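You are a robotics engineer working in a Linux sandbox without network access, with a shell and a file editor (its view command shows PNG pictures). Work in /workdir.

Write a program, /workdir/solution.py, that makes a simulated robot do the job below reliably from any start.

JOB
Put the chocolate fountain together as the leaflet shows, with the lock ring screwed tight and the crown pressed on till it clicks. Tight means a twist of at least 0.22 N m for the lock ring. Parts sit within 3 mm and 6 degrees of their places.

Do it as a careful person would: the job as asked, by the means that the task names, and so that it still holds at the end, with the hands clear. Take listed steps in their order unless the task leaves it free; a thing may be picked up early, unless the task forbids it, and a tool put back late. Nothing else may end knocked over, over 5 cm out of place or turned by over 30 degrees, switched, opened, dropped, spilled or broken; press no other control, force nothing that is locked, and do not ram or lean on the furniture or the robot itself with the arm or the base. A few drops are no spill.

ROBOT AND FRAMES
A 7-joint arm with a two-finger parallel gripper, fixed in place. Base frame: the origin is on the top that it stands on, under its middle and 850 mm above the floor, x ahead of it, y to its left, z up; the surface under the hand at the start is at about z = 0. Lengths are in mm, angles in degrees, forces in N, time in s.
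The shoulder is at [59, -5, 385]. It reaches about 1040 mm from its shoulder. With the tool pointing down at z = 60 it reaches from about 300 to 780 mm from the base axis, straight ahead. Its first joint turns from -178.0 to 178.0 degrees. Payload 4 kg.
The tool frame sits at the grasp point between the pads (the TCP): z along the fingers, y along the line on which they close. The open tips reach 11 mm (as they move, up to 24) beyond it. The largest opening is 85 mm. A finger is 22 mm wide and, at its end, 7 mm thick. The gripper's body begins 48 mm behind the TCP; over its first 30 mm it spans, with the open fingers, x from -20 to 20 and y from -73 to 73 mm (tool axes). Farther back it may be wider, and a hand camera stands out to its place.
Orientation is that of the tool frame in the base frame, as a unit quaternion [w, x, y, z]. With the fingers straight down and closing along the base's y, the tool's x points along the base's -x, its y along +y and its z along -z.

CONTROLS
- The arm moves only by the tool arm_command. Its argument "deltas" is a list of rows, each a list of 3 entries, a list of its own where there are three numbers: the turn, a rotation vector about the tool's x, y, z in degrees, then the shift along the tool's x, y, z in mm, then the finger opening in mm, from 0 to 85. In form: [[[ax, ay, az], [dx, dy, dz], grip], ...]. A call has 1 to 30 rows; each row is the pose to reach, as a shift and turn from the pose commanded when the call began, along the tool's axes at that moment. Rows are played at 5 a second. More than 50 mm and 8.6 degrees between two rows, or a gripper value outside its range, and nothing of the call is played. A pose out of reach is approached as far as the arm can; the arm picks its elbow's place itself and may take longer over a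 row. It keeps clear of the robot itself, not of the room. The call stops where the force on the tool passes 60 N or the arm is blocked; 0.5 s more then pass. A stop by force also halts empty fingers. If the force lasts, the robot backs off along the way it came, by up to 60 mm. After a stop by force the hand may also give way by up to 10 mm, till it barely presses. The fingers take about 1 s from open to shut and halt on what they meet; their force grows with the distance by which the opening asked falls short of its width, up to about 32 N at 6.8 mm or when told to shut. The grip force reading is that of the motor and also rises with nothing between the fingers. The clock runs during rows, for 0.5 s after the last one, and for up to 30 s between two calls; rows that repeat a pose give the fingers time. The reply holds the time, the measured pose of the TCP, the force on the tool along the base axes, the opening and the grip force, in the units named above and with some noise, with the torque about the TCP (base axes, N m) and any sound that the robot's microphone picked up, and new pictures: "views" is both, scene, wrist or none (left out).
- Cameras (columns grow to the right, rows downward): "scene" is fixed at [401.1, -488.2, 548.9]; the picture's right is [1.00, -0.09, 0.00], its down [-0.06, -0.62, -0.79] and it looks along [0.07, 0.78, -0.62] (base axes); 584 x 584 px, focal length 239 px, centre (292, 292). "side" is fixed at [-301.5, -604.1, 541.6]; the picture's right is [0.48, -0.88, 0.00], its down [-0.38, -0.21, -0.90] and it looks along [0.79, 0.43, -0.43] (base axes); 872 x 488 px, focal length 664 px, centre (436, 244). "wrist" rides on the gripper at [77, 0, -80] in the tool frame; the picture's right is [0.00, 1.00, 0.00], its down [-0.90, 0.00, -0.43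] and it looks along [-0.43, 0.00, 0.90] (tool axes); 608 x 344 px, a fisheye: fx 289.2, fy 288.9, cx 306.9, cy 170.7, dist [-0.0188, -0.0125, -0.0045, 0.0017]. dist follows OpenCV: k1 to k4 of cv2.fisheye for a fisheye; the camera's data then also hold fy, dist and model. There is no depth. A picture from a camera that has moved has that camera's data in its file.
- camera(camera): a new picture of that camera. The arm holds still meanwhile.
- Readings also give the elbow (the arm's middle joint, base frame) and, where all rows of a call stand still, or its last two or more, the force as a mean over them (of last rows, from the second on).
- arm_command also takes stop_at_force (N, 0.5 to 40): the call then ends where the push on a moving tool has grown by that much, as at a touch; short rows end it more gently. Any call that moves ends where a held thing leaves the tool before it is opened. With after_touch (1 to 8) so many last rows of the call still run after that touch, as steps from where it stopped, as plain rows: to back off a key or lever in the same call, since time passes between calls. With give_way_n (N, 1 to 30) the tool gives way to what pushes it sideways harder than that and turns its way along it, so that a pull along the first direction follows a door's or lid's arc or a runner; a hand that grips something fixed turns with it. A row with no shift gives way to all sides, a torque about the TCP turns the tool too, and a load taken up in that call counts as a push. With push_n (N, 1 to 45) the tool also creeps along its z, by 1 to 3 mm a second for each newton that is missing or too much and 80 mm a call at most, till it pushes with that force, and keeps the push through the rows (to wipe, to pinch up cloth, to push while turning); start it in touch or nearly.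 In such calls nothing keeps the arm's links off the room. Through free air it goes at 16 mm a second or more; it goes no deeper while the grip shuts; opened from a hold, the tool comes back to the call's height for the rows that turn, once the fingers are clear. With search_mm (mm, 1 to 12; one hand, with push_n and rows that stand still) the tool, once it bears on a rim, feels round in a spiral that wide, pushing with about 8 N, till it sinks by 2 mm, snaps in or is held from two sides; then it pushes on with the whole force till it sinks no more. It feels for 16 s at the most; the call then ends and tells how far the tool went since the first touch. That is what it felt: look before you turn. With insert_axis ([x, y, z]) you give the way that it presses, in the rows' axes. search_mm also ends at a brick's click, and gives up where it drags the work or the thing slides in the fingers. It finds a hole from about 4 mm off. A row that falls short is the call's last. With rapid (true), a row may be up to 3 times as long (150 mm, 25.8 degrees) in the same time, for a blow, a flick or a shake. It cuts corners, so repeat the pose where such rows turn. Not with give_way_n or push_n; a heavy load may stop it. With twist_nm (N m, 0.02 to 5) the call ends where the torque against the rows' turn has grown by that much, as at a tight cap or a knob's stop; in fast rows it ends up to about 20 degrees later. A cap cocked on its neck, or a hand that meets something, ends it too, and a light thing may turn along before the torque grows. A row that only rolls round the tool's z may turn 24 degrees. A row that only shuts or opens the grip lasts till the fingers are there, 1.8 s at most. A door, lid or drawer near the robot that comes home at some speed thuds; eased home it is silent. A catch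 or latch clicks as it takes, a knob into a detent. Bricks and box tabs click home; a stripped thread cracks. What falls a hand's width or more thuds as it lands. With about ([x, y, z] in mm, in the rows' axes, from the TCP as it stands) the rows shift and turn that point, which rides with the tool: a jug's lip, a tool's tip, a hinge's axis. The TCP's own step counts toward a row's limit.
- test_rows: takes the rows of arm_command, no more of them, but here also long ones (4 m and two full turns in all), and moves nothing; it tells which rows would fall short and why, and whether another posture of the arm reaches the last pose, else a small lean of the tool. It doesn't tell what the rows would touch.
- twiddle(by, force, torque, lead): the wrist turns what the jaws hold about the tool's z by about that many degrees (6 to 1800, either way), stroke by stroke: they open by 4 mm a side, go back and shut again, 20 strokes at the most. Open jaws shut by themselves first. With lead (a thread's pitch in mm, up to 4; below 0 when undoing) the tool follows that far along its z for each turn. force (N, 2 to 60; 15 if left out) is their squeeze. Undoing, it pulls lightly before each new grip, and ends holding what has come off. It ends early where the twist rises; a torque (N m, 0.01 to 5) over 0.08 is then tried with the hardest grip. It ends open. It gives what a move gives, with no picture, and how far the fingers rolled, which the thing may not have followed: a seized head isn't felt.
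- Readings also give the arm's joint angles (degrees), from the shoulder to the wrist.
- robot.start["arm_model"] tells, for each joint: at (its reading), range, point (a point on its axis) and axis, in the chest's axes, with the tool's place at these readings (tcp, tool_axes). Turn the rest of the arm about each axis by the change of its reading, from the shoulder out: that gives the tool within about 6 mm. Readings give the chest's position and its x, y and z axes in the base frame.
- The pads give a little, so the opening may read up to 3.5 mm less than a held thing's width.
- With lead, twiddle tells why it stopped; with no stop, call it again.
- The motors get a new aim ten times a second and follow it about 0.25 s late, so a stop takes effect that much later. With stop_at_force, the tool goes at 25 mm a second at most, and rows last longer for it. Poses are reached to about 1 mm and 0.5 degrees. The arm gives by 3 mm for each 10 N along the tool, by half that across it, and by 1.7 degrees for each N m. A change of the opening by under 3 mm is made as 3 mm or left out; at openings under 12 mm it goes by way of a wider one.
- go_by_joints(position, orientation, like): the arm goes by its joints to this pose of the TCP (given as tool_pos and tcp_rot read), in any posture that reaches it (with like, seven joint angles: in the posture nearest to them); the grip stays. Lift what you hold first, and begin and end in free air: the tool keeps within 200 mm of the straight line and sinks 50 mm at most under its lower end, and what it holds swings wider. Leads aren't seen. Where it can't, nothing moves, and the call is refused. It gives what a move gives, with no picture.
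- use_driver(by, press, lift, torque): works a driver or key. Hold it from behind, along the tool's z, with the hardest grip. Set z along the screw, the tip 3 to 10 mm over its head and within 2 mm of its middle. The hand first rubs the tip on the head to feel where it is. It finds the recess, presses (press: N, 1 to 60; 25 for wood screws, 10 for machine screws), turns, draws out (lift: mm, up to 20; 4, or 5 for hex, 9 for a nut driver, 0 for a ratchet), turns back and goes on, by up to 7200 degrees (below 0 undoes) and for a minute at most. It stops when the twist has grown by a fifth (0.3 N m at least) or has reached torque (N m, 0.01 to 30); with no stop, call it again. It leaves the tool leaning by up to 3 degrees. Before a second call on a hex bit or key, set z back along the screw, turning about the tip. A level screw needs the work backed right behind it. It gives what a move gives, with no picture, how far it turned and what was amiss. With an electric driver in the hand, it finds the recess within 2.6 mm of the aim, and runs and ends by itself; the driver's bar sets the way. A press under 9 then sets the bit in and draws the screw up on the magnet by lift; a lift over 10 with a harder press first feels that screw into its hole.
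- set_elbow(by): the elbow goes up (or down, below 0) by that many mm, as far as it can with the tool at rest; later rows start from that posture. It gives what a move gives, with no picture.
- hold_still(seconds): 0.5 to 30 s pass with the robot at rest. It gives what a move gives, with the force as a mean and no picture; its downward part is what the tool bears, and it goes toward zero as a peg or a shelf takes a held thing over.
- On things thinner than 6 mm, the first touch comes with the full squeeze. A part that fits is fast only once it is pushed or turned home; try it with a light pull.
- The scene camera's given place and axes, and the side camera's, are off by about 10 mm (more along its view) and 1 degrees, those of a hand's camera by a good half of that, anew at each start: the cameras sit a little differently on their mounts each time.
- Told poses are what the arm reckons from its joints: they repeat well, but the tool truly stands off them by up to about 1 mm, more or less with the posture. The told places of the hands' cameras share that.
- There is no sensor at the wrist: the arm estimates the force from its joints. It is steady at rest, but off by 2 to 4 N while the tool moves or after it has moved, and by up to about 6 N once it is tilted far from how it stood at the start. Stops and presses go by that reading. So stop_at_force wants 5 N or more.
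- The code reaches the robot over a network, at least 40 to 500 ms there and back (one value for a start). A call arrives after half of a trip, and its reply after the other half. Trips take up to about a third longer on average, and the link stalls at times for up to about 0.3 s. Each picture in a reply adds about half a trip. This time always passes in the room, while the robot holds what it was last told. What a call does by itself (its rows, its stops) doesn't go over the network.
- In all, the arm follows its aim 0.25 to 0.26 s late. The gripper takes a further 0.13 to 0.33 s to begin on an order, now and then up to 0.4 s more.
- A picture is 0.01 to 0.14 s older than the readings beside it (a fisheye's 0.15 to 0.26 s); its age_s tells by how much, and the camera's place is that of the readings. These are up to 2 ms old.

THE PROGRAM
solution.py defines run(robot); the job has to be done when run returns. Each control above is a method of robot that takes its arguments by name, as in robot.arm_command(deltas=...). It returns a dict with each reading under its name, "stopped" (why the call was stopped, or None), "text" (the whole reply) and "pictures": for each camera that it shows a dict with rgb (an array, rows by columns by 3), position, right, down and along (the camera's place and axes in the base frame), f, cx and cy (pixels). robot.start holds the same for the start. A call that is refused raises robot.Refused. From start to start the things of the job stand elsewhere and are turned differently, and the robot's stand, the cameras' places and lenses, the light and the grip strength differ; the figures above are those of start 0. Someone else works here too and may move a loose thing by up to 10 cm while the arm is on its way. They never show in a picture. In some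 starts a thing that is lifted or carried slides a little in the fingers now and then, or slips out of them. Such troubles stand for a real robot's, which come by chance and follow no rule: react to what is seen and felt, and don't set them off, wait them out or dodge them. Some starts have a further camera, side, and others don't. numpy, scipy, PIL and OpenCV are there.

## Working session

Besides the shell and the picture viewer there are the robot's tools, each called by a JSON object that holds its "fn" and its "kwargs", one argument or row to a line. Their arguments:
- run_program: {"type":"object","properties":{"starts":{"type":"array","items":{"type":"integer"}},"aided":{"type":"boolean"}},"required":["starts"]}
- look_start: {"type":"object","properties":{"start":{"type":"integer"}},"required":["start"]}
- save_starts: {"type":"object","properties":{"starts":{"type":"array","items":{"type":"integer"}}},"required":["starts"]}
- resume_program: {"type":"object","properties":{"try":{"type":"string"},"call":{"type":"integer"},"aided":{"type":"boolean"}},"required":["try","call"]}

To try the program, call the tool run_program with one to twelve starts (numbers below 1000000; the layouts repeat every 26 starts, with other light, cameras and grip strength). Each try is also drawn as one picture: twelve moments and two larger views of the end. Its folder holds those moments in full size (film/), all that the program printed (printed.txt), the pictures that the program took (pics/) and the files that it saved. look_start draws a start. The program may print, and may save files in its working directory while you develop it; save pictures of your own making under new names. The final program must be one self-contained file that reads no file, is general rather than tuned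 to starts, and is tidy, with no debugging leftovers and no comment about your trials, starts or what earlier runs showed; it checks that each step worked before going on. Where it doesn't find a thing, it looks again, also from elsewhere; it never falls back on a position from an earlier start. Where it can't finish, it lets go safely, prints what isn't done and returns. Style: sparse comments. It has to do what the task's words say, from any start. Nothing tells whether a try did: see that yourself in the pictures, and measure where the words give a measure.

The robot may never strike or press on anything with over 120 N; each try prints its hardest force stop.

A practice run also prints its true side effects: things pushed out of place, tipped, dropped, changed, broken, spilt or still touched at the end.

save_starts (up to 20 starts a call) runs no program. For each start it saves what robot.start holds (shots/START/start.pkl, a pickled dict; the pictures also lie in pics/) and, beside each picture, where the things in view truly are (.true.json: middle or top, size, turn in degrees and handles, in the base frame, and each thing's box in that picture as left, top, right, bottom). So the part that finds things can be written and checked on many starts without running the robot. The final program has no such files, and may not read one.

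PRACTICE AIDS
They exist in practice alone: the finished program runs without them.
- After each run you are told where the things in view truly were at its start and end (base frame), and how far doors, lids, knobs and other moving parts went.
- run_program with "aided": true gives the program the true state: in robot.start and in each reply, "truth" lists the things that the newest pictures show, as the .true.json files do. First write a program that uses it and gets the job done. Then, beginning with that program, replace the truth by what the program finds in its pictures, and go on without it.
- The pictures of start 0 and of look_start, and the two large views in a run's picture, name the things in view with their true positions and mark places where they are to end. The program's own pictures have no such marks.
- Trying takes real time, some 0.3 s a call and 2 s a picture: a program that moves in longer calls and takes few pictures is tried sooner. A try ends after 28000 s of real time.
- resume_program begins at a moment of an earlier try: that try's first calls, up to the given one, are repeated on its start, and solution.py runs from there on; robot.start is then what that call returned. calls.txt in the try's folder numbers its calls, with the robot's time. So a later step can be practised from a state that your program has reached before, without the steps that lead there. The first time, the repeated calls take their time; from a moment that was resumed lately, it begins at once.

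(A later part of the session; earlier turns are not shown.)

```bash
cd /workdir; python3 -c "
import pickle, json, numpy as np, cv2, glob
for i in range(26):
    s=pickle.load(open(f'shots/{i}/start.pkl','rb'))
    T={}
    for f in glob.glob(f'shots/{i}/pics/*.true.json'):
        for t in json.load(open(f))['things']: T[t['name']]=t
    print(i, s['tool_pos'], s['joint angles'], {k:(v['rgb'].shape[:2],v['f'],v['position'].tolist()) for k,v in s['pictures'].items()})
    for n,t in T.items(): print('    ',n,t['centre'],t['size'],t['yaw'],t['tilt'],t['foot_top_z'], {k:v for k,v in t.items() if k not in ('name','centre','size','yaw','tilt','foot_top_z','box')} or '')
"
python3 -c "
import cv2, numpy as np
for k in range(3):
    ims=[cv2.resize(cv2.imread(f'/workdir/shots/{i}/pics/000_scene.png'),(584,584)) if i<26 else np.zeros((584,584,3),np.uint8) for i in range(9*k,9*k+9)]
    cv2.imwrite(f'/tmp/m{k}.png',np.vstack([np.hstack(ims[3*j:3*j+3]) for j in range(3)]))
"
```

```text
0 [481.6, 163.6, 373.5] [-8.9, 28.2, -47.2, 85.1, 21.1, 75.8, 139.9] {'scene': ((584, 584), 239.1, [401.1, -488.2, 548.9]), 'wrist': ((344, 608), 289.2, [404.1, 163.4, 453.7]), 'side': ((488, 872), 663.7, [-301.5, -604.1, 541.6])}
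     fountain base [436.0, -216.0, 48.0] [146.0, 154.0, 95.0] -3.0 0 [0.0, 95.0] 
     fountain basin [244.0, -194.0, 18.0] [182.0, 182.0, 36.0] 3.0 0 [0.0, 36.0] 
     fountain auger [100.0, -263.0, 78.0] [24.0, 24.0, 140.0] 0.0 0 [8.0, 148.0] 
     fountain column [100.0, -173.0, 80.0] [50.0, 50.0, 144.0] 0.0 0 [8.0, 152.0] 
     large fountain tier [623.0, -203.0, 18.0] [124.0, 124.0, 32.0] 5.0 0 [2.0, 34.0] 
     medium fountain tier [796.0, -299.0, 16.0] [100.0, 100.0, 29.0] 49.0 2 [0.0, 32.0] 
     small fountain tier [712.0, 51.0, 14.0] [76.0, 76.0, 27.0] 169.0 0 [0.0, 27.0] 
     lock ring [533.0, -74.0, 8.0] [58.0, 58.0, 14.0] -160.0 3 [-1.0, 17.0] 
     fountain crown [767.0, -184.0, 12.0] [48.0, 48.0, 20.0] -83.0 0 [2.0, 22.0] 
     fountain leaflet [392.0, 107.0, 133.0] [420.0, 193.0, 265.0] 0.0 0 [0.0, 265.0] 
1 [228.8, -405.1, 277.8] [-63.9, 25.2, 5.2, 99.3, -2.7, 55.6, -109.8] {'scene': ((584, 584), 225.9, [225.1, -638.2, 550.3]), 'wrist': ((344, 608), 289.2, [151.7, -404.9, 358.2]), 'side': ((488, 872), 556.2, [1232.1, -586.1, 525.5])}
     fountain base [442.0, -225.0, 48.0] [146.0, 154.0, 95.0] 4.0 0 [0.0, 95.0] 
     fountain basin [240.0, -190.0, 18.0] [182.0, 182.0, 36.0] 0.0 0 [0.0, 36.0] 
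     fountain auger [100.0, -263.0, 78.0] [24.0, 24.0, 140.0] 0.0 0 [8.0, 148.0] 
     fountain column [100.0, -173.0, 80.0] [50.0, 50.0, 144.0] 0.0 0 [8.0, 152.0] 
     large fountain tier [620.0, -220.0, 18.0] [124.0, 124.0, 32.0] -2.0 0 [2.0, 34.0] 
     medium fountain tier [784.0, -264.0, 17.0] [100.0, 100.0, 29.0] 137.0 0 [2.0, 31.0] 
     small fountain tier [677.0, -85.0, 16.0] [76.0, 76.0, 27.0] -59.0 0 [2.0, 29.0] 
     lock ring [419.0, -77.0, 7.0] [58.0, 58.0, 14.0] 102.0 0 [0.0, 14.0] 
     fountain crown [761.0, 30.0, 10.0] [48.0, 48.0, 20.0] 12.0 0 [0.0, 20.0] 
     cake pillar [-25.0, -213.0, 70.0] [22.0, 22.0, 130.0] 0.0 0 [5.0, 135.0] 
     yellow sugar rose [-55.0, -273.0, 30.0] [26.0, 26.0, 49.0] 0.0 2 [4.0, 55.0] 
     star topper [-86.0, -212.0, 54.0] [49.0, 6.0, 98.0] 0.0 2 [4.0, 104.0] 
     pink sugar rose [-114.0, -273.0, 30.0] [26.0, 26.0, 49.0] 0.0 2 [5.0, 55.0] 
2 [461.1, 287.0, 346.2] [24.7, 28.9, -17.2, 80.7, 8.7, 71.6, 137.3] {'scene': ((584, 584), 276.5, [401.4, -489.0, 708.0]), 'wrist': ((344, 608), 289.2, [383.8, 286.7, 426.8]), 'side': ((488, 872), 670.4, [1349.7, 495.1, 488.9])}
     fountain base [618.0, 23.0, 48.0] [146.0, 154.0, 95.0] -177.0 0 [0.0, 95.0] 
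     fountain basin [805.0, 69.0, 18.0] [182.0, 182.0, 36.0] -178.0 0 [0.0, 36.0] 
     fountain auger [950.0, 113.0, 78.0] [24.0, 24.0, 140.0] 180.0 0 [8.0, 148.0] 
     fountain column [759.0, -97.0, 72.0] [50.0, 50.0, 144.0] 1.0 0 [0.0, 144.0] 
     large fountain tier [438.0, 83.0, 18.0] [124.0, 124.0, 32.0] 180.0 0 [2.0, 34.0] 
     medium fountain tier [277.0, 118.0, 17.0] [100.0, 100.0, 29.0] 27.0 0 [2.0, 31.0] 
     small fountain tier [327.0, -148.0, 14.0] [76.0, 76.0, 27.0] -73.0 0 [0.0, 27.0] 
     lock ring [454.0, -28.0, 9.0] [58.0, 58.0, 14.0] -94.0 0 [2.0, 16.0] 
     fountain crown [376.0, -24.0, 12.0] [48.0, 48.0, 20.0] 88.0 0 [2.0, 22.0] 
3 [480.1, 210.2, 336.0] [3.2, 29.9, -36.8, 86.3, 18.6, 70.0, 137.2] {'scene': ((584, 584), 289.6, [60.2, -491.2, 711.5]), 'wrist': ((344, 608), 289.2, [402.9, 210.2, 416.4]), 'side': ((488, 872), 670.4, [1402.4, 522.7, 393.3])}
     fountain base [612.0, 160.0, 48.0] [146.0, 154.0, 95.0] -178.0 0 [0.0, 95.0] 
     fountain basin [799.0, 175.0, 18.0] [182.0, 182.0, 36.0] -178.0 0 [0.0, 36.0] 
     fountain auger [950.0, 213.0, 78.0] [24.0, 24.0, 140.0] 180.0 0 [8.0, 148.0] 
     fountain column [667.0, -14.0, 72.0] [50.0, 50.0, 144.0] 140.0 0 [0.0, 144.0] 
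     large fountain tier [444.0, 202.0, 18.0] [124.0, 124.0, 32.0] -105.0 0 [2.0, 34.0] 
     medium fountain tier [299.0, 199.0, 17.0] [100.0, 100.0, 29.0] 179.0 0 [2.0, 31.0] 
     small fountain tier [423.0, -15.0, 15.0] [76.0, 76.0, 27.0] -1.0 2 [0.0, 29.0] 
     lock ring [547.0, 19.0, 7.0] [58.0, 58.0, 14.0] 115.0 0 [0.0, 14.0] 
     fountain crown [311.0, 83.0, 12.0] [48.0, 48.0, 20.0] 57.0 0 [2.0, 22.0] 
4 [467.1, -48.0, 344.9] [30.2, 21.9, 51.6, 98.9, -18.4, 68.2, -153.7] {'scene': ((584, 584), 250.7, [400.4, -488.3, 548.7]), 'wrist': ((344, 608), 289.2, [390.4, -48.5, 425.3]), 'side': ((488, 872), 670.4, [1226.0, -627.3, 319.5])}
     fountain base [433.0, -206.0, 48.0] [146.0, 154.0, 95.0] 2.0 0 [0.0, 95.0] 
     fountain basin [238.0, -144.0, 18.0] [182.0, 182.0, 36.0] -1.0 0 [0.0, 36.0] 
     fountain auger [100.0, -263.0, 78.0] [24.0, 24.0, 140.0] 0.0 0 [8.0, 148.0] 
     fountain column [100.0, -173.0, 80.0] [50.0, 50.0, 144.0] 0.0 0 [8.0, 152.0] 
     large fountain tier [605.0, -232.0, 18.0] [124.0, 124.0, 32.0] 172.0 0 [2.0, 34.0] 
     medium fountain tier [755.0, -228.0, 17.0] [100.0, 100.0, 29.0] -2.0 0 [2.0, 31.0] 
     small fountain tier [609.0, -65.0, 15.0] [76.0, 76.0, 27.0] 95.0 3 [0.0, 31.0] 
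     lock ring [407.0, -50.0, 7.0] [58.0, 58.0, 14.0] -25.0 0 [0.0, 14.0] 
     fountain crown [762.0, -119.0, 12.0] [48.0, 48.0, 20.0] -109.0 0 [2.0, 22.0] 
     fountain leaflet [364.0, 132.0, 133.0] [420.0, 193.0, 265.0] 0.0 0 [0.0, 265.0] 
5 [228.3, -493.3, 277.4] [-68.3, 34.9, 4.9, 82.2, -3.1, 63.1, -106.2] {'scene': ((584, 584), 236.4, [399.9, -492.9, 704.9]), 'wrist': ((344, 608), 289.2, [151.1, -493.1, 357.9]), 'side': ((488, 872), 623.6, [1211.1, -670.3, 388.0])}
     fountain base [395.0, -207.0, 48.0] [146.0, 154.0, 95.0] 0.0 0 [0.0, 95.0] 
     fountain basin [201.0, -176.0, 18.0] [182.0, 182.0, 36.0] 9.0 0 [0.0, 36.0] 
     fountain auger [50.0, -263.0, 78.0] [24.0, 24.0, 140.0] 0.0 0 [8.0, 148.0] 
     fountain column [50.0, -173.0, 80.0] [50.0, 50.0, 144.0] 0.0 0 [8.0, 152.0] 
     large fountain tier [562.0, -233.0, 18.0] [124.0, 124.0, 32.0] 0.0 0 [2.0, 34.0] 
     medium fountain tier [769.0, -238.0, 17.0] [100.0, 100.0, 29.0] 135.0 0 [2.0, 31.0] 
     small fountain tier [643.0, -130.0, 16.0] [76.0, 76.0, 27.0] 0.0 0 [2.0, 29.0] 
     lock ring [628.0, -34.0, 7.0] [58.0, 58.0, 14.0] 46.0 0 [0.0, 14.0] 
     fountain crown [437.0, -77.0, 10.0] [48.0, 48.0, 20.0] 168.0 0 [0.0, 20.0] 
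     yellow sugar rose [-44.0, -273.0, 30.0] [26.0, 26.0, 49.0] 0.0 2 [5.0, 55.0] 
     cake pillar [-23.0, -213.0, 70.0] [22.0, 22.0, 130.0] 0.0 0 [5.0, 135.0] 
6 [488.8, 235.4, 338.0] [8.9, 31.3, -32.4, 82.1, 17.1, 71.4, 137.1] {'scene': ((584, 584), 278.4, [56.5, -640.9, 708.1]), 'wrist': ((344, 608), 289.2, [411.9, 235.7, 418.6]), 'side': ((488, 872), 670.4, [1471.1, -882.7, 532.0])}
     fountain base [437.0, -204.0, 48.0] [146.0, 154.0, 95.0] -4.0 0 [0.0, 95.0] 
     fountain basin [238.0, -180.0, 18.0] [182.0, 182.0, 36.0] 3.0 0 [0.0, 36.0] 
     fountain auger [100.0, -263.0, 78.0] [24.0, 24.0, 140.0] 0.0 0 [8.0, 148.0] 
     fountain column [100.0, -173.0, 80.0] [50.0, 50.0, 144.0] 0.0 0 [8.0, 152.0] 
     large fountain tier [630.0, -223.0, 18.0] [124.0, 124.0, 32.0] -2.0 0 [2.0, 34.0] 
     medium fountain tier [779.0, -189.0, 17.0] [100.0, 100.0, 29.0] 176.0 0 [2.0, 31.0] 
     small fountain tier [607.0, -77.0, 16.0] [76.0, 76.0, 27.0] -119.0 0 [2.0, 29.0] 
     lock ring [468.0, -57.0, 7.0] [58.0, 58.0, 14.0] 40.0 0 [0.0, 14.0] 
     fountain crown [687.0, 28.0, 10.0] [48.0, 48.0, 20.0] -89.0 0 [0.0, 20.0] 
     fountain leaflet [410.0, 110.0, 133.0] [420.0, 193.0, 265.0] 2.0 0 [0.0, 265.0] 
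7 [475.0, -264.0, 346.3] [-16.8, 28.5, 25.3, 82.1, -12.3, 72.1, -136.7] {'scene': ((584, 584), 263.1, [224.7, -490.3, 547.7]), 'wrist': ((344, 608), 289.2, [397.9, -264.6, 426.9]), 'side': ((488, 872), 670.4, [1178.2, -719.0, 486.2])}
     fountain base [437.0, -222.0, 48.0] [146.0, 154.0, 95.0] 5.0 0 [0.0, 95.0] 
     fountain basin [240.0, -206.0, 18.0] [182.0, 182.0, 36.0] -1.0 0 [0.0, 36.0] 
     fountain auger [100.0, -263.0, 78.0] [24.0, 24.0, 140.0] 0.0 0 [8.0, 148.0] 
     fountain column [305.0, -40.0, 72.0] [50.0, 50.0, 144.0] -1.0 0 [0.0, 144.0] 
     large fountain tier [627.0, -218.0, 18.0] [124.0, 124.0, 32.0] 18.0 0 [2.0, 34.0] 
     medium fountain tier [781.0, -173.0, 17.0] [100.0, 100.0, 29.0] 80.0 0 [2.0, 31.0] 
     small fountain tier [778.0, -19.0, 14.0] [76.0, 76.0, 27.0] 85.0 0 [0.0, 27.0] 
     lock ring [399.0, -57.0, 7.0] [58.0, 58.0, 14.0] -86.0 0 [0.0, 14.0] 
     fountain crown [688.0, 6.0, 10.0] [48.0, 48.0, 20.0] 10.0 0 [0.0, 20.0] 
8 [513.2, -178.6, 326.8] [3.5, 31.3, 40.7, 85.7, -21.1, 70.8, -139.9] {'scene': ((584, 584), 256.0, [400.8, -641.9, 705.5]), 'wrist': ((344, 608), 289.2, [436.2, -179.1, 407.0]), 'side': ((488, 872), 670.4, [1502.2, -828.4, 588.0])}
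     fountain base [440.0, -234.0, 48.0] [146.0, 154.0, 95.0] 6.0 0 [0.0, 95.0] 
     fountain basin [241.0, -195.0, 18.0] [182.0, 182.0, 36.0] -2.0 0 [0.0, 36.0] 
     fountain auger [100.0, -263.0, 78.0] [24.0, 24.0, 140.0] 0.0 0 [8.0, 148.0] 
     fountain column [100.0, -173.0, 80.0] [50.0, 50.0, 144.0] 0.0 0 [8.0, 152.0] 
     large fountain tier [614.0, -241.0, 18.0] [124.0, 124.0, 32.0] -2.0 0 [2.0, 34.0] 
     medium fountain tier [798.0, -210.0, 17.0] [100.0, 100.0, 29.0] -110.0 0 [2.0, 31.0] 
     small fountain tier [655.0, -109.0, 16.0] [76.0, 76.0, 27.0] -62.0 0 [2.0, 29.0] 
     lock ring [392.0, -62.0, 7.0] [58.0, 58.0, 14.0] 7.0 0 [0.0, 14.0] 
     fountain crown [764.0, -85.0, 12.0] [48.0, 48.0, 20.0] -50.0 0 [2.0, 22.0] 
     fountain leaflet [351.0, 117.0, 133.0] [420.0, 193.0, 265.0] 1.0 0 [0.0, 265.0] 
9 [386.8, -253.7, 323.1] [-25.7, 19.1, 16.4, 99.9, -6.0, 61.7, -135.9] {'scene': ((584, 584), 277.0, [401.3, -639.1, 708.3]), 'wrist': ((344, 608), 289.2, [310.0, -253.9, 403.5]), 'side': ((488, 872), 640.7, [1128.8, -713.0, 493.7])}
     fountain base [441.0, -176.0, 48.0] [146.0, 154.0, 95.0] -173.0 0 [0.0, 95.0] 
     fountain basin [234.0, -214.0, 18.0] [182.0, 182.0, 36.0] 0.0 0 [0.0, 36.0] 
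     fountain auger [100.0, -263.0, 78.0] [24.0, 24.0, 140.0] 0.0 0 [8.0, 148.0] 
     fountain column [100.0, -173.0, 80.0] [50.0, 50.0, 144.0] 0.0 0 [8.0, 152.0] 
     large fountain tier [612.0, -233.0, 18.0] [124.0, 124.0, 32.0] 0.0 0 [2.0, 34.0] 
     medium fountain tier [742.0, -238.0, 17.0] [100.0, 100.0, 29.0] 1.0 0 [2.0, 31.0] 
     small fountain tier [751.0, -14.0, 14.0] [76.0, 76.0, 27.0] 129.0 0 [0.0, 27.0] 
     lock ring [583.0, -122.0, 9.0] [58.0, 58.0, 14.0] 93.0 0 [2.0, 16.0] 
     fountain crown [765.0, -123.0, 12.0] [48.0, 48.0, 20.0] -129.0 0 [2.0, 22.0] 
     fountain leaflet [386.0, 71.0, 133.0] [420.0, 193.0, 265.0] -1.0 0 [0.0, 265.0] 
     cake pillar [27.0, -213.0, 70.0] [22.0, 22.0, 130.0] 0.0 0 [5.0, 135.0] 
10 [520.5, -78.2, 314.1] [23.2, 32.6, 52.5, 91.6, -27.3, 69.4, -145.1] {'scene': ((584, 584), 229.4, [401.0, -490.1, 547.3]), 'wrist': ((344, 608), 289.2, [443.3, -78.4, 394.4]), 'side': ((488, 872), 666.4, [1240.4, -660.0, 370.7])}
     fountain base [436.0, -235.0, 48.0] [146.0, 154.0, 95.0] -175.0 0 [0.0, 95.0] 
     fountain basin [248.0, -203.0, 18.0] [182.0, 182.0, 36.0] 0.0 0 [0.0, 36.0] 
     fountain auger [100.0, -263.0, 78.0] [24.0, 24.0, 140.0] 0.0 0 [8.0, 148.0] 
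     fountain column [100.0, -173.0, 80.0] [50.0, 50.0, 144.0] 0.0 0 [8.0, 152.0] 
     large fountain tier [615.0, -210.0, 18.0] [124.0, 124.0, 32.0] -2.0 0 [2.0, 34.0] 
     medium fountain tier [779.0, -204.0, 17.0] [100.0, 100.0, 29.0] -63.0 0 [2.0, 31.0] 
     small fountain tier [777.0, -37.0, 15.0] [76.0, 76.0, 27.0] 93.0 2 [0.0, 29.0] 
     lock ring [670.0, 34.0, 7.0] [58.0, 58.0, 14.0] 70.0 0 [0.0, 14.0] 
     fountain crown [403.0, -76.0, 10.0] [48.0, 48.0, 20.0] -131.0 0 [0.0, 20.0] 
     fountain leaflet [393.0, 121.0, 133.0] [420.0, 193.0, 265.0] 0.0 0 [0.0, 265.0] 
11 [427.0, -335.6, 303.7] [-38.9, 30.4, 5.9, 85.0, -3.3, 64.8, -134.5] {'scene': ((584, 584), 289.3, [58.0, -640.0, 550.3]), 'wrist': ((344, 608), 289.2, [350.3, -335.8, 384.0]), 'side': ((488, 872), 670.4, [-226.9, -743.9, 425.1])}
     fountain base [436.0, -202.0, 48.0] [146.0, 154.0, 95.0] -5.0 0 [0.0, 95.0] 
     fountain basin [243.0, -214.0, 18.0] [182.0, 182.0, 36.0] 2.0 0 [0.0, 36.0] 
     fountain auger [100.0, -263.0, 78.0] [24.0, 24.0, 140.0] 0.0 0 [8.0, 148.0] 
     fountain column [100.0, -173.0, 80.0] [50.0, 50.0, 144.0] 0.0 0 [8.0, 152.0] 
     large fountain tier [612.0, -233.0, 18.0] [124.0, 124.0, 32.0] 0.0 0 [2.0, 34.0] 
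     medium fountain tier [743.0, -236.0, 17.0] [100.0, 100.0, 29.0] 4.0 0 [2.0, 31.0] 
     small fountain tier [689.0, -127.0, 16.0] [76.0, 76.0, 27.0] -4.0 0 [2.0, 29.0] 
     lock ring [686.0, 14.0, 7.0] [58.0, 58.0, 14.0] 155.0 0 [0.0, 14.0] 
     fountain crown [386.0, -59.0, 10.0] [48.0, 48.0, 20.0] 124.0 0 [0.0, 20.0] 
12 [528.3, 127.8, 315.4] [-13.7, 37.1, -49.5, 85.0, 29.0, 71.2, 140.5] {'scene': ((584, 584), 275.4, [57.7, -491.4, 708.5]), 'wrist': ((344, 608), 289.2, [451.2, 127.4, 395.8]), 'side': ((488, 872), 670.4, [-320.8, 834.9, 574.2])}
     fountain base [604.0, 83.0, 48.0] [146.0, 154.0, 95.0] -179.0 0 [0.0, 95.0] 
     fountain basin [808.0, -40.0, 18.0] [182.0, 182.0, 36.0] 178.0 0 [0.0, 36.0] 
     fountain auger [950.0, 113.0, 78.0] [24.0, 24.0, 140.0] 180.0 0 [8.0, 148.0] 
     fountain column [629.0, -74.0, 72.0] [50.0, 50.0, 144.0] 96.0 0 [0.0, 144.0] 
     large fountain tier [433.0, 73.0, 18.0] [124.0, 124.0, 32.0] 176.0 0 [2.0, 34.0] 
     medium fountain tier [288.0, 113.0, 17.0] [100.0, 100.0, 29.0] -82.0 0 [2.0, 31.0] 
     small fountain tier [399.0, -207.0, 14.0] [76.0, 76.0, 27.0] -155.0 0 [0.0, 27.0] 
     lock ring [493.0, -58.0, 9.0] [58.0, 58.0, 14.0] -176.0 0 [2.0, 16.0] 
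     fountain crown [286.0, -125.0, 10.0] [48.0, 48.0, 20.0] 136.0 0 [0.0, 20.0] 
13 [539.7, -61.7, 288.7] [19.8, 34.3, 44.0, 90.4, -25.5, 65.7, -150.2] {'scene': ((584, 584), 273.1, [402.9, 491.6, 706.6]), 'wrist': ((344, 608), 289.2, [463.0, -61.5, 369.1]), 'side': ((488, 872), 583.7, [-19.0, 783.1, 521.2])}
     fountain base [596.0, 204.0, 48.0] [146.0, 154.0, 95.0] -178.0 0 [0.0, 95.0] 
     fountain basin [789.0, 71.0, 18.0] [182.0, 182.0, 36.0] -177.0 0 [0.0, 36.0] 
     fountain auger [950.0, 213.0, 78.0] [24.0, 24.0, 140.0] 180.0 0 [8.0, 148.0] 
     fountain column [950.0, 123.0, 80.0] [50.0, 50.0, 144.0] 180.0 0 [8.0, 152.0] 
     large fountain tier [442.0, 193.0, 18.0] [124.0, 124.0, 32.0] 180.0 0 [2.0, 34.0] 
     medium fountain tier [262.0, 239.0, 16.0] [100.0, 100.0, 29.0] 139.0 2 [0.0, 33.0] 
     small fountain tier [309.0, 84.0, 16.0] [76.0, 76.0, 27.0] -107.0 0 [2.0, 29.0] 
     lock ring [509.0, 62.0, 9.0] [58.0, 58.0, 14.0] 11.0 0 [2.0, 16.0] 
     fountain crown [366.0, -8.0, 10.0] [48.0, 48.0, 20.0] -171.0 0 [0.0, 20.0] 
     fountain leaflet [550.0, -160.0, 133.0] [420.0, 193.0, 265.0] -180.0 0 [0.0, 265.0] 
14 [534.4, -100.2, 272.0] [15.1, 35.8, 44.0, 91.7, -27.0, 63.6, -144.3] {'scene': ((584, 584), 270.2, [401.0, -490.1, 546.9]), 'wrist': ((344, 608), 289.2, [457.2, -100.5, 352.0]), 'side': ((488, 872), 562.6, [1167.4, -688.2, 491.1])}
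     fountain base [440.0, -210.0, 48.0] [146.0, 154.0, 95.0] -5.0 0 [0.0, 95.0] 
     fountain basin [240.0, -219.0, 18.0] [182.0, 182.0, 36.0] -4.0 0 [0.0, 36.0] 
     fountain auger [100.0, -263.0, 78.0] [24.0, 24.0, 140.0] 0.0 0 [8.0, 148.0] 
     fountain column [100.0, -173.0, 80.0] [50.0, 50.0, 144.0] 0.0 0 [8.0, 152.0] 
     large fountain tier [600.0, -219.0, 18.0] [124.0, 124.0, 32.0] 0.0 0 [2.0, 34.0] 
     medium fountain tier [800.0, -265.0, 17.0] [100.0, 100.0, 29.0] 111.0 0 [2.0, 31.0] 
     small fountain tier [752.0, -129.0, 16.0] [76.0, 76.0, 27.0] 81.0 0 [2.0, 29.0] 
     lock ring [566.0, -69.0, 9.0] [58.0, 58.0, 14.0] -91.0 0 [2.0, 16.0] 
     fountain crown [771.0, -36.0, 10.0] [48.0, 48.0, 20.0] 119.0 0 [0.0, 20.0] 
     fountain leaflet [421.0, 102.0, 133.0] [420.0, 193.0, 265.0] 8.0 0 [0.0, 265.0] 
15 [513.2, 30.2, 361.4] [-36.9, 42.2, -76.2, 85.9, 41.1, 83.8, 139.9] {'scene': ((584, 584), 248.6, [401.2, -489.4, 708.0]), 'wrist': ((344, 608), 289.2, [432.6, 30.1, 440.3]), 'side': ((488, 872), 670.4, [1599.5, -582.7, 564.5])}
     fountain base [447.0, -244.0, 48.0] [146.0, 154.0, 95.0] 7.0 0 [0.0, 95.0] 
     fountain basin [246.0, -182.0, 18.0] [182.0, 182.0, 36.0] 2.0 0 [0.0, 36.0] 
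     fountain auger [100.0, -263.0, 78.0] [24.0, 24.0, 140.0] 0.0 0 [8.0, 148.0] 
     fountain column [100.0, -173.0, 80.0] [50.0, 50.0, 144.0] 0.0 0 [8.0, 152.0] 
     large fountain tier [620.0, -229.0, 18.0] [124.0, 124.0, 32.0] 2.0 0 [2.0, 34.0] 
     medium fountain tier [776.0, -248.0, 17.0] [100.0, 100.0, 29.0] -148.0 0 [2.0, 31.0] 
     small fountain tier [420.0, -66.0, 14.0] [76.0, 76.0, 27.0] -12.0 0 [0.0, 27.0] 
     lock ring [596.0, -104.0, 9.0] [58.0, 58.0, 14.0] -24.0 0 [2.0, 16.0] 
     fountain crown [747.0, -114.0, 12.0] [48.0, 48.0, 20.0] -58.0 0 [2.0, 22.0] 
     fountain leaflet [532.0, 115.0, 133.0] [420.0, 193.0, 265.0] 1.0 0 [0.0, 265.0] 
16 [526.1, -136.3, 362.4] [11.7, 30.4, 46.4, 82.0, -22.1, 76.9, -144.3] {'scene': ((584, 584), 273.2, [400.9, -639.3, 707.6]), 'wrist': ((344, 608), 289.2, [448.8, -136.1, 442.3]), 'side': ((488, 872), 615.9, [1330.9, -390.6, 369.1])}
     fountain base [439.0, -232.0, 48.0] [146.0, 154.0, 95.0] -6.0 0 [0.0, 95.0] 
     fountain basin [238.0, -218.0, 18.0] [182.0, 182.0, 36.0] 4.0 0 [0.0, 36.0] 
     fountain auger [100.0, -263.0, 78.0] [24.0, 24.0, 140.0] 0.0 0 [8.0, 148.0] 
     fountain column [100.0, -173.0, 80.0] [50.0, 50.0, 144.0] 0.0 0 [8.0, 152.0] 
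     large fountain tier [622.0, -231.0, 18.0] [124.0, 124.0, 32.0] -2.0 0 [2.0, 34.0] 
     medium fountain tier [779.0, -266.0, 17.0] [100.0, 100.0, 29.0] -33.0 0 [2.0, 31.0] 
     small fountain tier [632.0, -87.0, 16.0] [76.0, 76.0, 27.0] 139.0 0 [2.0, 29.0] 
     lock ring [350.0, -47.0, 7.0] [58.0, 58.0, 14.0] -61.0 0 [0.0, 14.0] 
     fountain crown [778.0, -88.0, 12.0] [48.0, 48.0, 20.0] 1.0 0 [2.0, 22.0] 
     fountain leaflet [509.0, 111.0, 133.0] [420.0, 193.0, 265.0] -1.0 0 [0.0, 265.0] 
17 [482.2, -249.9, 317.5] [-14.2, 30.0, 26.4, 85.6, -14.1, 67.7, -137.1] {'scene': ((584, 584), 261.0, [56.2, -642.6, 706.7]), 'wrist': ((344, 608), 289.2, [405.3, -250.0, 397.6]), 'side': ((488, 872), 601.2, [1265.4, -504.4, 432.4])}
     fountain base [442.0, -203.0, 48.0] [146.0, 154.0, 95.0] 4.0 0 [0.0, 95.0] 
     fountain basin [246.0, -173.0, 18.0] [182.0, 182.0, 36.0] -7.0 0 [0.0, 36.0] 
     fountain auger [100.0, -263.0, 78.0] [24.0, 24.0, 140.0] 0.0 0 [8.0, 148.0] 
     fountain column [100.0, -173.0, 80.0] [50.0, 50.0, 144.0] 0.0 0 [8.0, 152.0] 
     large fountain tier [612.0, -233.0, 18.0] [124.0, 124.0, 32.0] 0.0 0 [2.0, 34.0] 
     medium fountain tier [771.0, -252.0, 17.0] [100.0, 100.0, 29.0] -107.0 0 [2.0, 31.0] 
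     small fountain tier [686.0, -127.0, 16.0] [76.0, 76.0, 27.0] 5.0 0 [2.0, 29.0] 
     lock ring [518.0, -65.0, 8.0] [58.0, 58.0, 14.0] 109.0 2 [0.0, 17.0] 
     fountain crown [764.0, 29.0, 10.0] [48.0, 48.0, 20.0] -94.0 0 [0.0, 20.0] 
     fountain leaflet [427.0, 98.0, 133.0] [420.0, 193.0, 265.0] 4.0 0 [0.0, 265.0] 
18 [562.8, -42.0, 313.1] [23.6, 36.7, 49.3, 83.6, -28.3, 72.6, -151.5] {'scene': ((584, 584), 298.9, [401.2, -490.5, 706.5]), 'wrist': ((344, 608), 289.2, [485.7, -41.4, 393.4]), 'side': ((488, 872), 670.4, [1595.8, -618.9, 583.2])}
     fountain base [440.0, -220.0, 48.0] [146.0, 154.0, 95.0] 5.0 0 [0.0, 95.0] 
     fountain basin [244.0, -218.0, 18.0] [182.0, 182.0, 36.0] -3.0 0 [0.0, 36.0] 
     fountain auger [100.0, -263.0, 78.0] [24.0, 24.0, 140.0] 0.0 0 [8.0, 148.0] 
     fountain column [100.0, -173.0, 80.0] [50.0, 50.0, 144.0] 0.0 0 [8.0, 152.0] 
     large fountain tier [639.0, -242.0, 18.0] [124.0, 124.0, 32.0] 0.0 0 [2.0, 34.0] 
     medium fountain tier [803.0, -247.0, 17.0] [100.0, 100.0, 29.0] 30.0 0 [2.0, 31.0] 
     small fountain tier [778.0, -39.0, 15.0] [76.0, 76.0, 27.0] -3.0 2 [0.0, 29.0] 
     lock ring [648.0, -126.0, 9.0] [58.0, 58.0, 14.0] 166.0 0 [2.0, 16.0] 
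     fountain crown [563.0, -111.0, 12.0] [48.0, 48.0, 20.0] -80.0 0 [2.0, 22.0] 
     fountain leaflet [434.0, 119.0, 133.0] [420.0, 193.0, 265.0] 4.0 0 [0.0, 265.0] 
19 [543.5, 17.8, 327.5] [-29.0, 37.8, -54.2, 84.1, 31.1, 73.9, 152.0] {'scene': ((584, 584), 224.1, [402.0, -493.2, 705.0]), 'wrist': ((344, 608), 289.2, [466.0, 18.0, 408.0]), 'side': ((488, 872), 670.4, [-348.1, -562.4, 498.0])}
     fountain base [429.0, -225.0, 48.0] [146.0, 154.0, 95.0] 1.0 0 [0.0, 95.0] 
     fountain basin [243.0, -220.0, 18.0] [182.0, 182.0, 36.0] -4.0 0 [0.0, 36.0] 
     fountain auger [100.0, -263.0, 78.0] [24.0, 24.0, 140.0] 0.0 0 [8.0, 148.0] 
     fountain column [100.0, -173.0, 80.0] [50.0, 50.0, 144.0] 0.0 0 [8.0, 152.0] 
     large fountain tier [657.0, -222.0, 18.0] [124.0, 124.0, 32.0] 110.0 0 [2.0, 34.0] 
     medium fountain tier [814.0, -195.0, 17.0] [100.0, 100.0, 29.0] 165.0 0 [2.0, 31.0] 
     small fountain tier [795.0, 28.0, 14.0] [76.0, 76.0, 27.0] -78.0 0 [0.0, 27.0] 
     lock ring [410.0, -87.0, 7.0] [58.0, 58.0, 14.0] 144.0 0 [0.0, 14.0] 
     fountain crown [700.0, -31.0, 10.0] [48.0, 48.0, 20.0] -101.0 0 [0.0, 20.0] 
     fountain leaflet [373.0, 103.0, 133.0] [420.0, 193.0, 265.0] -5.0 0 [0.0, 265.0] 
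20 [538.6, -84.7, 337.6] [21.0, 33.5, 52.0, 85.0, -26.8, 74.7, -146.5] {'scene': ((584, 584), 255.4, [55.7, -492.3, 707.1]), 'wrist': ((344, 608), 289.2, [461.5, -84.8, 418.2]), 'side': ((488, 872), 670.4, [1014.2, -898.1, 321.4])}
     fountain base [390.0, -194.0, 48.0] [146.0, 154.0, 95.0] 88.0 0 [0.0, 95.0] 
     fountain basin [193.0, -229.0, 18.0] [182.0, 182.0, 36.0] 1.0 0 [0.0, 36.0] 
     fountain auger [50.0, -263.0, 78.0] [24.0, 24.0, 140.0] 0.0 0 [8.0, 148.0] 
     fountain column [50.0, -173.0, 80.0] [50.0, 50.0, 144.0] 0.0 0 [8.0, 152.0] 
     large fountain tier [577.0, -185.0, 18.0] [124.0, 124.0, 32.0] -13.0 0 [2.0, 34.0] 
     medium fountain tier [736.0, -267.0, 17.0] [100.0, 100.0, 29.0] 96.0 0 [2.0, 31.0] 
     small fountain tier [655.0, -44.0, 15.0] [76.0, 76.0, 27.0] 101.0 2 [0.0, 30.0] 
     lock ring [399.0, -38.0, 7.0] [58.0, 58.0, 14.0] -125.0 0 [0.0, 14.0] 
     fountain crown [744.0, -139.0, 12.0] [48.0, 48.0, 20.0] -45.0 0 [2.0, 22.0] 
     fountain leaflet [442.0, 127.0, 133.0] [420.0, 193.0, 265.0] -2.0 0 [0.0, 265.0] 
21 [288.2, -343.1, 328.1] [-52.8, 18.4, 5.0, 99.3, -1.8, 62.3, -121.6] {'scene': ((584, 584), 227.5, [401.1, -636.9, 550.7]), 'wrist': ((344, 608), 289.2, [211.3, -343.7, 408.4]), 'side': ((488, 872), 630.7, [1324.2, -471.5, 323.0])}
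     fountain base [436.0, -208.0, 48.0] [146.0, 154.0, 95.0] 3.0 0 [0.0, 95.0] 
     fountain basin [240.0, -219.0, 18.0] [182.0, 182.0, 36.0] 3.0 0 [0.0, 36.0] 
     fountain auger [100.0, -263.0, 78.0] [24.0, 24.0, 140.0] 0.0 0 [8.0, 148.0] 
     fountain column [100.0, -173.0, 80.0] [50.0, 50.0, 144.0] 0.0 0 [8.0, 152.0] 
     large fountain tier [606.0, -236.0, 18.0] [124.0, 124.0, 32.0] 3.0 0 [2.0, 34.0] 
     medium fountain tier [810.0, -253.0, 17.0] [100.0, 100.0, 29.0] 166.0 0 [2.0, 31.0] 
     small fountain tier [708.0, -128.0, 16.0] [76.0, 76.0, 27.0] -2.0 0 [2.0, 29.0] 
     lock ring [629.0, -25.0, 7.0] [58.0, 58.0, 14.0] -33.0 0 [0.0, 14.0] 
     fountain crown [774.0, -24.0, 10.0] [48.0, 48.0, 20.0] -85.0 0 [0.0, 20.0] 
     cake pillar [-25.0, -213.0, 70.0] [22.0, 22.0, 130.0] 0.0 0 [5.0, 135.0] 
     yellow sugar rose [6.0, -273.0, 30.0] [26.0, 26.0, 49.0] 0.0 2 [5.0, 55.0] 
22 [482.0, 24.2, 350.3] [-38.0, 32.6, -65.2, 93.2, 30.5, 74.1, 147.6] {'scene': ((584, 584), 279.5, [223.9, -491.0, 714.2]), 'wrist': ((344, 608), 289.2, [404.9, 24.0, 430.6]), 'side': ((488, 872), 670.4, [1436.5, -903.1, 546.2])}
     fountain base [439.0, -195.0, 48.0] [146.0, 154.0, 95.0] -6.0 0 [0.0, 95.0] 
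     fountain basin [245.0, -208.0, 18.0] [182.0, 182.0, 36.0] -1.0 0 [0.0, 36.0] 
     fountain auger [100.0, -263.0, 78.0] [24.0, 24.0, 140.0] 0.0 0 [8.0, 148.0] 
     fountain column [100.0, -173.0, 80.0] [50.0, 50.0, 144.0] 0.0 0 [8.0, 152.0] 
     large fountain tier [618.0, -208.0, 18.0] [124.0, 124.0, 32.0] 2.0 0 [2.0, 34.0] 
     medium fountain tier [750.0, -237.0, 17.0] [100.0, 100.0, 29.0] 2.0 0 [2.0, 31.0] 
     small fountain tier [620.0, -56.0, 15.0] [76.0, 76.0, 27.0] 90.0 2 [0.0, 30.0] 
     lock ring [711.0, 10.0, 7.0] [58.0, 58.0, 14.0] 162.0 0 [0.0, 14.0] 
     fountain crown [743.0, -125.0, 12.0] [48.0, 48.0, 20.0] 84.0 0 [2.0, 22.0] 
     fountain leaflet [381.0, 112.0, 133.0] [420.0, 193.0, 265.0] -5.0 0 [0.0, 265.0] 
23 [453.7, 44.3, 359.1] [-33.6, 23.7, -56.1, 97.1, 20.8, 70.3, 152.7] {'scene': ((584, 584), 232.7, [228.2, 495.5, 706.9]), 'wrist': ((344, 608), 289.2, [376.3, 44.0, 439.3]), 'side': ((488, 872), 635.8, [-269.3, 605.4, 378.7])}
     fountain base [557.0, 193.0, 48.0] [146.0, 154.0, 95.0] 99.0 0 [0.0, 95.0] 
     fountain basin [759.0, 192.0, 18.0] [182.0, 182.0, 36.0] 175.0 0 [0.0, 36.0] 
     fountain auger [900.0, 263.0, 78.0] [24.0, 24.0, 140.0] -180.0 0 [8.0, 148.0] 
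     fountain column [900.0, 173.0, 80.0] [50.0, 50.0, 144.0] -180.0 0 [8.0, 152.0] 
     large fountain tier [380.0, 229.0, 18.0] [124.0, 124.0, 32.0] -179.0 0 [2.0, 34.0] 
     medium fountain tier [233.0, 283.0, 17.0] [100.0, 100.0, 29.0] 162.0 0 [2.0, 31.0] 
     small fountain tier [397.0, 64.0, 15.0] [76.0, 76.0, 27.0] -61.0 3 [-1.0, 31.0] 
     lock ring [605.0, 57.0, 7.0] [58.0, 58.0, 14.0] 70.0 0 [0.0, 14.0] 
     fountain crown [369.0, -74.0, 10.0] [48.0, 48.0, 20.0] 156.0 0 [0.0, 20.0] 
     fountain leaflet [681.0, -111.0, 133.0] [420.0, 193.0, 265.0] 176.0 0 [0.0, 265.0] 
24 [520.0, -158.0, 356.9] [9.1, 30.8, 46.3, 82.5, -22.3, 76.1, -141.5] {'scene': ((584, 584), 274.4, [55.6, -641.6, 707.0]), 'wrist': ((344, 608), 289.2, [443.1, -158.2, 437.5]), 'side': ((488, 872), 609.4, [1263.7, -380.4, 356.8])}
     fountain base [383.0, -192.0, 48.0] [146.0, 154.0, 95.0] 1.0 0 [0.0, 95.0] 
     fountain basin [197.0, -185.0, 18.0] [182.0, 182.0, 36.0] 0.0 0 [0.0, 36.0] 
     fountain auger [50.0, -263.0, 78.0] [24.0, 24.0, 140.0] 0.0 0 [8.0, 148.0] 
     fountain column [50.0, -173.0, 80.0] [50.0, 50.0, 144.0] 0.0 0 [8.0, 152.0] 
     large fountain tier [550.0, -245.0, 18.0] [124.0, 124.0, 32.0] -1.0 0 [2.0, 34.0] 
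     medium fountain tier [733.0, -243.0, 17.0] [100.0, 100.0, 29.0] -18.0 0 [2.0, 31.0] 
     small fountain tier [641.0, -119.0, 16.0] [76.0, 76.0, 27.0] -83.0 0 [2.0, 29.0] 
     lock ring [538.0, -128.0, 9.0] [58.0, 58.0, 14.0] 84.0 0 [2.0, 16.0] 
     fountain crown [736.0, -121.0, 12.0] [48.0, 48.0, 20.0] 0.0 0 [2.0, 22.0] 
     fountain leaflet [433.0, 75.0, 133.0] [420.0, 193.0, 265.0] 3.0 0 [0.0, 265.0] 
25 [465.4, -141.6, 372.5] [15.4, 22.7, 50.2, 92.0, -18.0, 74.0, -142.3] {'scene': ((584, 584), 235.3, [58.3, 490.6, 549.8]), 'wrist': ((344, 608), 289.2, [388.6, -141.6, 450.8]), 'side': ((488, 872), 670.4, [1172.9, 779.6, 541.0])}
     fountain base [604.0, 182.0, 48.0] [146.0, 154.0, 95.0] 178.0 0 [0.0, 95.0] 
     fountain basin [793.0, 148.0, 18.0] [182.0, 182.0, 36.0] 180.0 0 [0.0, 36.0] 
     fountain auger [950.0, 213.0, 78.0] [24.0, 24.0, 140.0] 180.0 0 [8.0, 148.0] 
     fountain column [770.0, -9.0, 72.0] [50.0, 50.0, 144.0] 116.0 0 [0.0, 144.0] 
     large fountain tier [436.0, 186.0, 18.0] [124.0, 124.0, 32.0] -95.0 0 [2.0, 34.0] 
     medium fountain tier [278.0, 174.0, 17.0] [100.0, 100.0, 29.0] -49.0 0 [2.0, 31.0] 
     small fountain tier [361.0, -102.0, 14.0] [76.0, 76.0, 27.0] 86.0 0 [0.0, 27.0] 
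     lock ring [471.0, 10.0, 9.0] [58.0, 58.0, 14.0] 133.0 3 [-1.0, 18.0] 
     fountain crown [366.0, -3.0, 10.0] [48.0, 48.0, 20.0] -146.0 0 [0.0, 20.0] 
     fountain leaflet [720.0, -157.0, 133.0] [420.0, 193.0, 265.0] -180.0 0 [0.0, 265.0] 
```

View /tmp/m0.png

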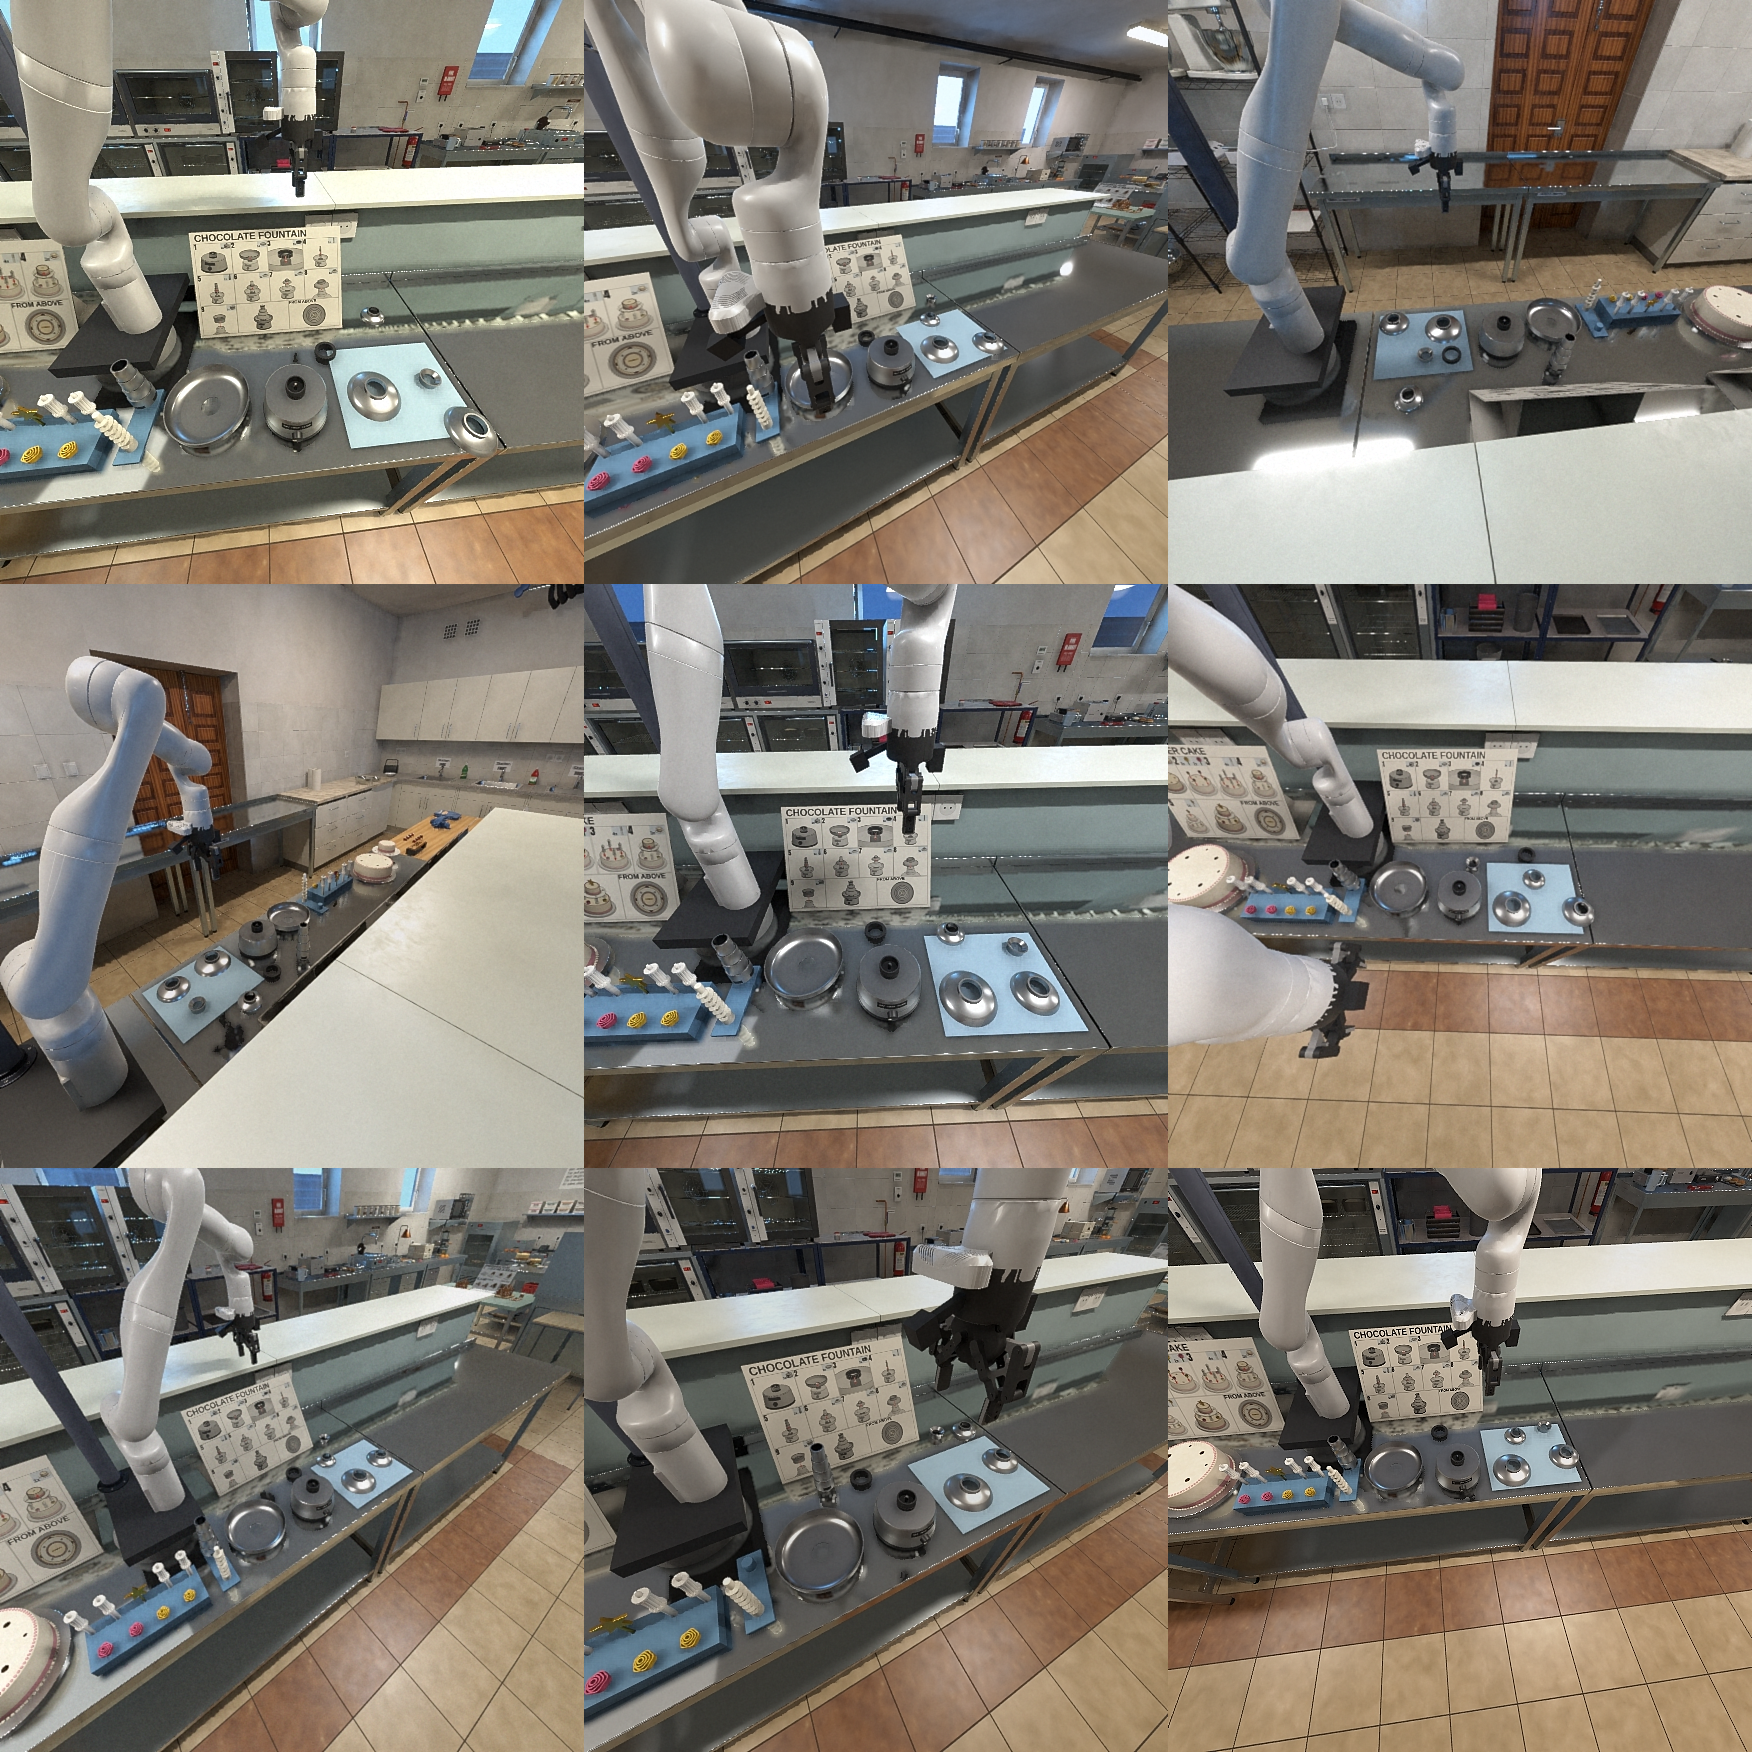

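```bash
mkdir -p /workdir/dev && cd /workdir/dev && cat > base0.py <<'EOF'
import math, time, pickle
import numpy as np, cv2
from scipy.spatial.transform import Rotation as Rot

CAM_P = np.array([77.,0,-80])
def unit(v):
    v=np.asarray(v,float); return v/np.linalg.norm(v)
def q2R(q): return Rot.from_quat([q[1],q[2],q[3],q[0]]).as_matrix()
def R2q(R):
    x,y,z,w=Rot.from_matrix(R).as_quat(); return [float(w),float(x),float(y),float(z)]
def frame(z,x):
    z=unit(z); x=np.asarray(x,float); x=unit(x-z*(x@z)); return np.column_stack([x,np.cross(z,x),z])
def down(yaw,tilt=0):
    """fingers down, leaning by tilt toward heading yaw; camera on the side opposite to the heading"""
    a=math.radians(yaw); t=math.radians(tilt)
    h=np.array([math.cos(a),math.sin(a),0])
    return frame(h*math.sin(t)+np.array([0,0,-math.cos(t)]), -h*math.cos(t)+np.array([0,0,-math.sin(t)]))
class Arm:
    def __init__(s,robot):
        s.r=robot; s.last=robot.start; s.sync(); s.grip=min(85,s.last['finger_gap']); s.n=0
    def sync(s):
        s.p=np.array(s.last['tool_pos'],float); s.R=q2R(s.last['tcp_rot'])
    def rows(s,poses,**kw):
        d=[[Rot.from_matrix(s.R.T@R).as_rotvec(degrees=True).tolist(),(s.R.T@(p-s.p)).tolist(),float(g)] for p,R,g in poses]
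        s.last=s.r.arm_command(deltas=d,**kw)
        s.p,s.R,s.grip=poses[-1]
        if s.last['stopped']:
            print('STOP',s.last['stopped']); s.sync()
        return s.last
    def move(s,p=None,R=None,g=None,step=40,astep=8,**kw):
        p=s.p if p is None else np.array(p,float); R=s.R if R is None else R; g=s.grip if g is None else g
        rv=Rot.from_matrix(s.R.T@R).as_rotvec()
        n=max(1,int(np.ceil(max(np.linalg.norm(p-s.p)/step,np.degrees(np.linalg.norm(rv))/astep))))
        P=[(s.p+(p-s.p)*k/n, s.R@Rot.from_rotvec(rv*k/n).as_matrix(), g) for k in range(1,n+1)]
        for i in range(0,n,30):
            r=s.rows(P[i:i+30],**kw)
            if r['stopped']: break
        return r
    def joints(s,p,R,like=None):
        kw={} if like is None else {'like':like}
        s.last=s.r.go_by_joints(position=[float(v) for v in p],orientation=R2q(R),**kw); s.sync(); return s.last
    def pic(s,name,cam='wrist'):
        r=s.r.camera(camera=cam); P=r['pictures'][cam]
        pickle.dump({**r},open(f'{name}.pkl','wb'))
        cv2.imwrite(f'{name}.png',P['rgb'][...,::-1]); return r
    def view(s,target,dist,R):
        """pose that puts target on the camera's axis"""
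        ax=R@np.array([-0.43,0,0.903])
        return np.array(target,float)-ax*dist-R@CAM_P
EOF
cat > ex1.py <<'EOF'
def run(robot):
    a=Arm(robot)
    print(robot.start.keys())
    T={t['name']:t for t in robot.start['truth']}
    a.move([450,-100,380],down(0))
    a.move([450,-100,380],down(90))
    print(a.last['text'])
    R=down(90,30)
    k=0
    for z,y in((185,102),(110,62),(45,28)):
        for x in (290,392,494):
            p=a.view([x,y,z],215,R)
            print(p)
            if p[2]<140:
                R=down(90,10); p=a.view([x,y,z],240,R)
            r=a.move(p,R); robot.hold_still(seconds=0.5); r=a.pic(f'leaf{k}'); k+=1
            print(r['tool_pos'],r['joint angles'])
    print(r['text'])
    a.move([450,-100,380],down(90))
EOF
cat base0.py ex1.py > ../solution.py
```

```text
(no output)
```

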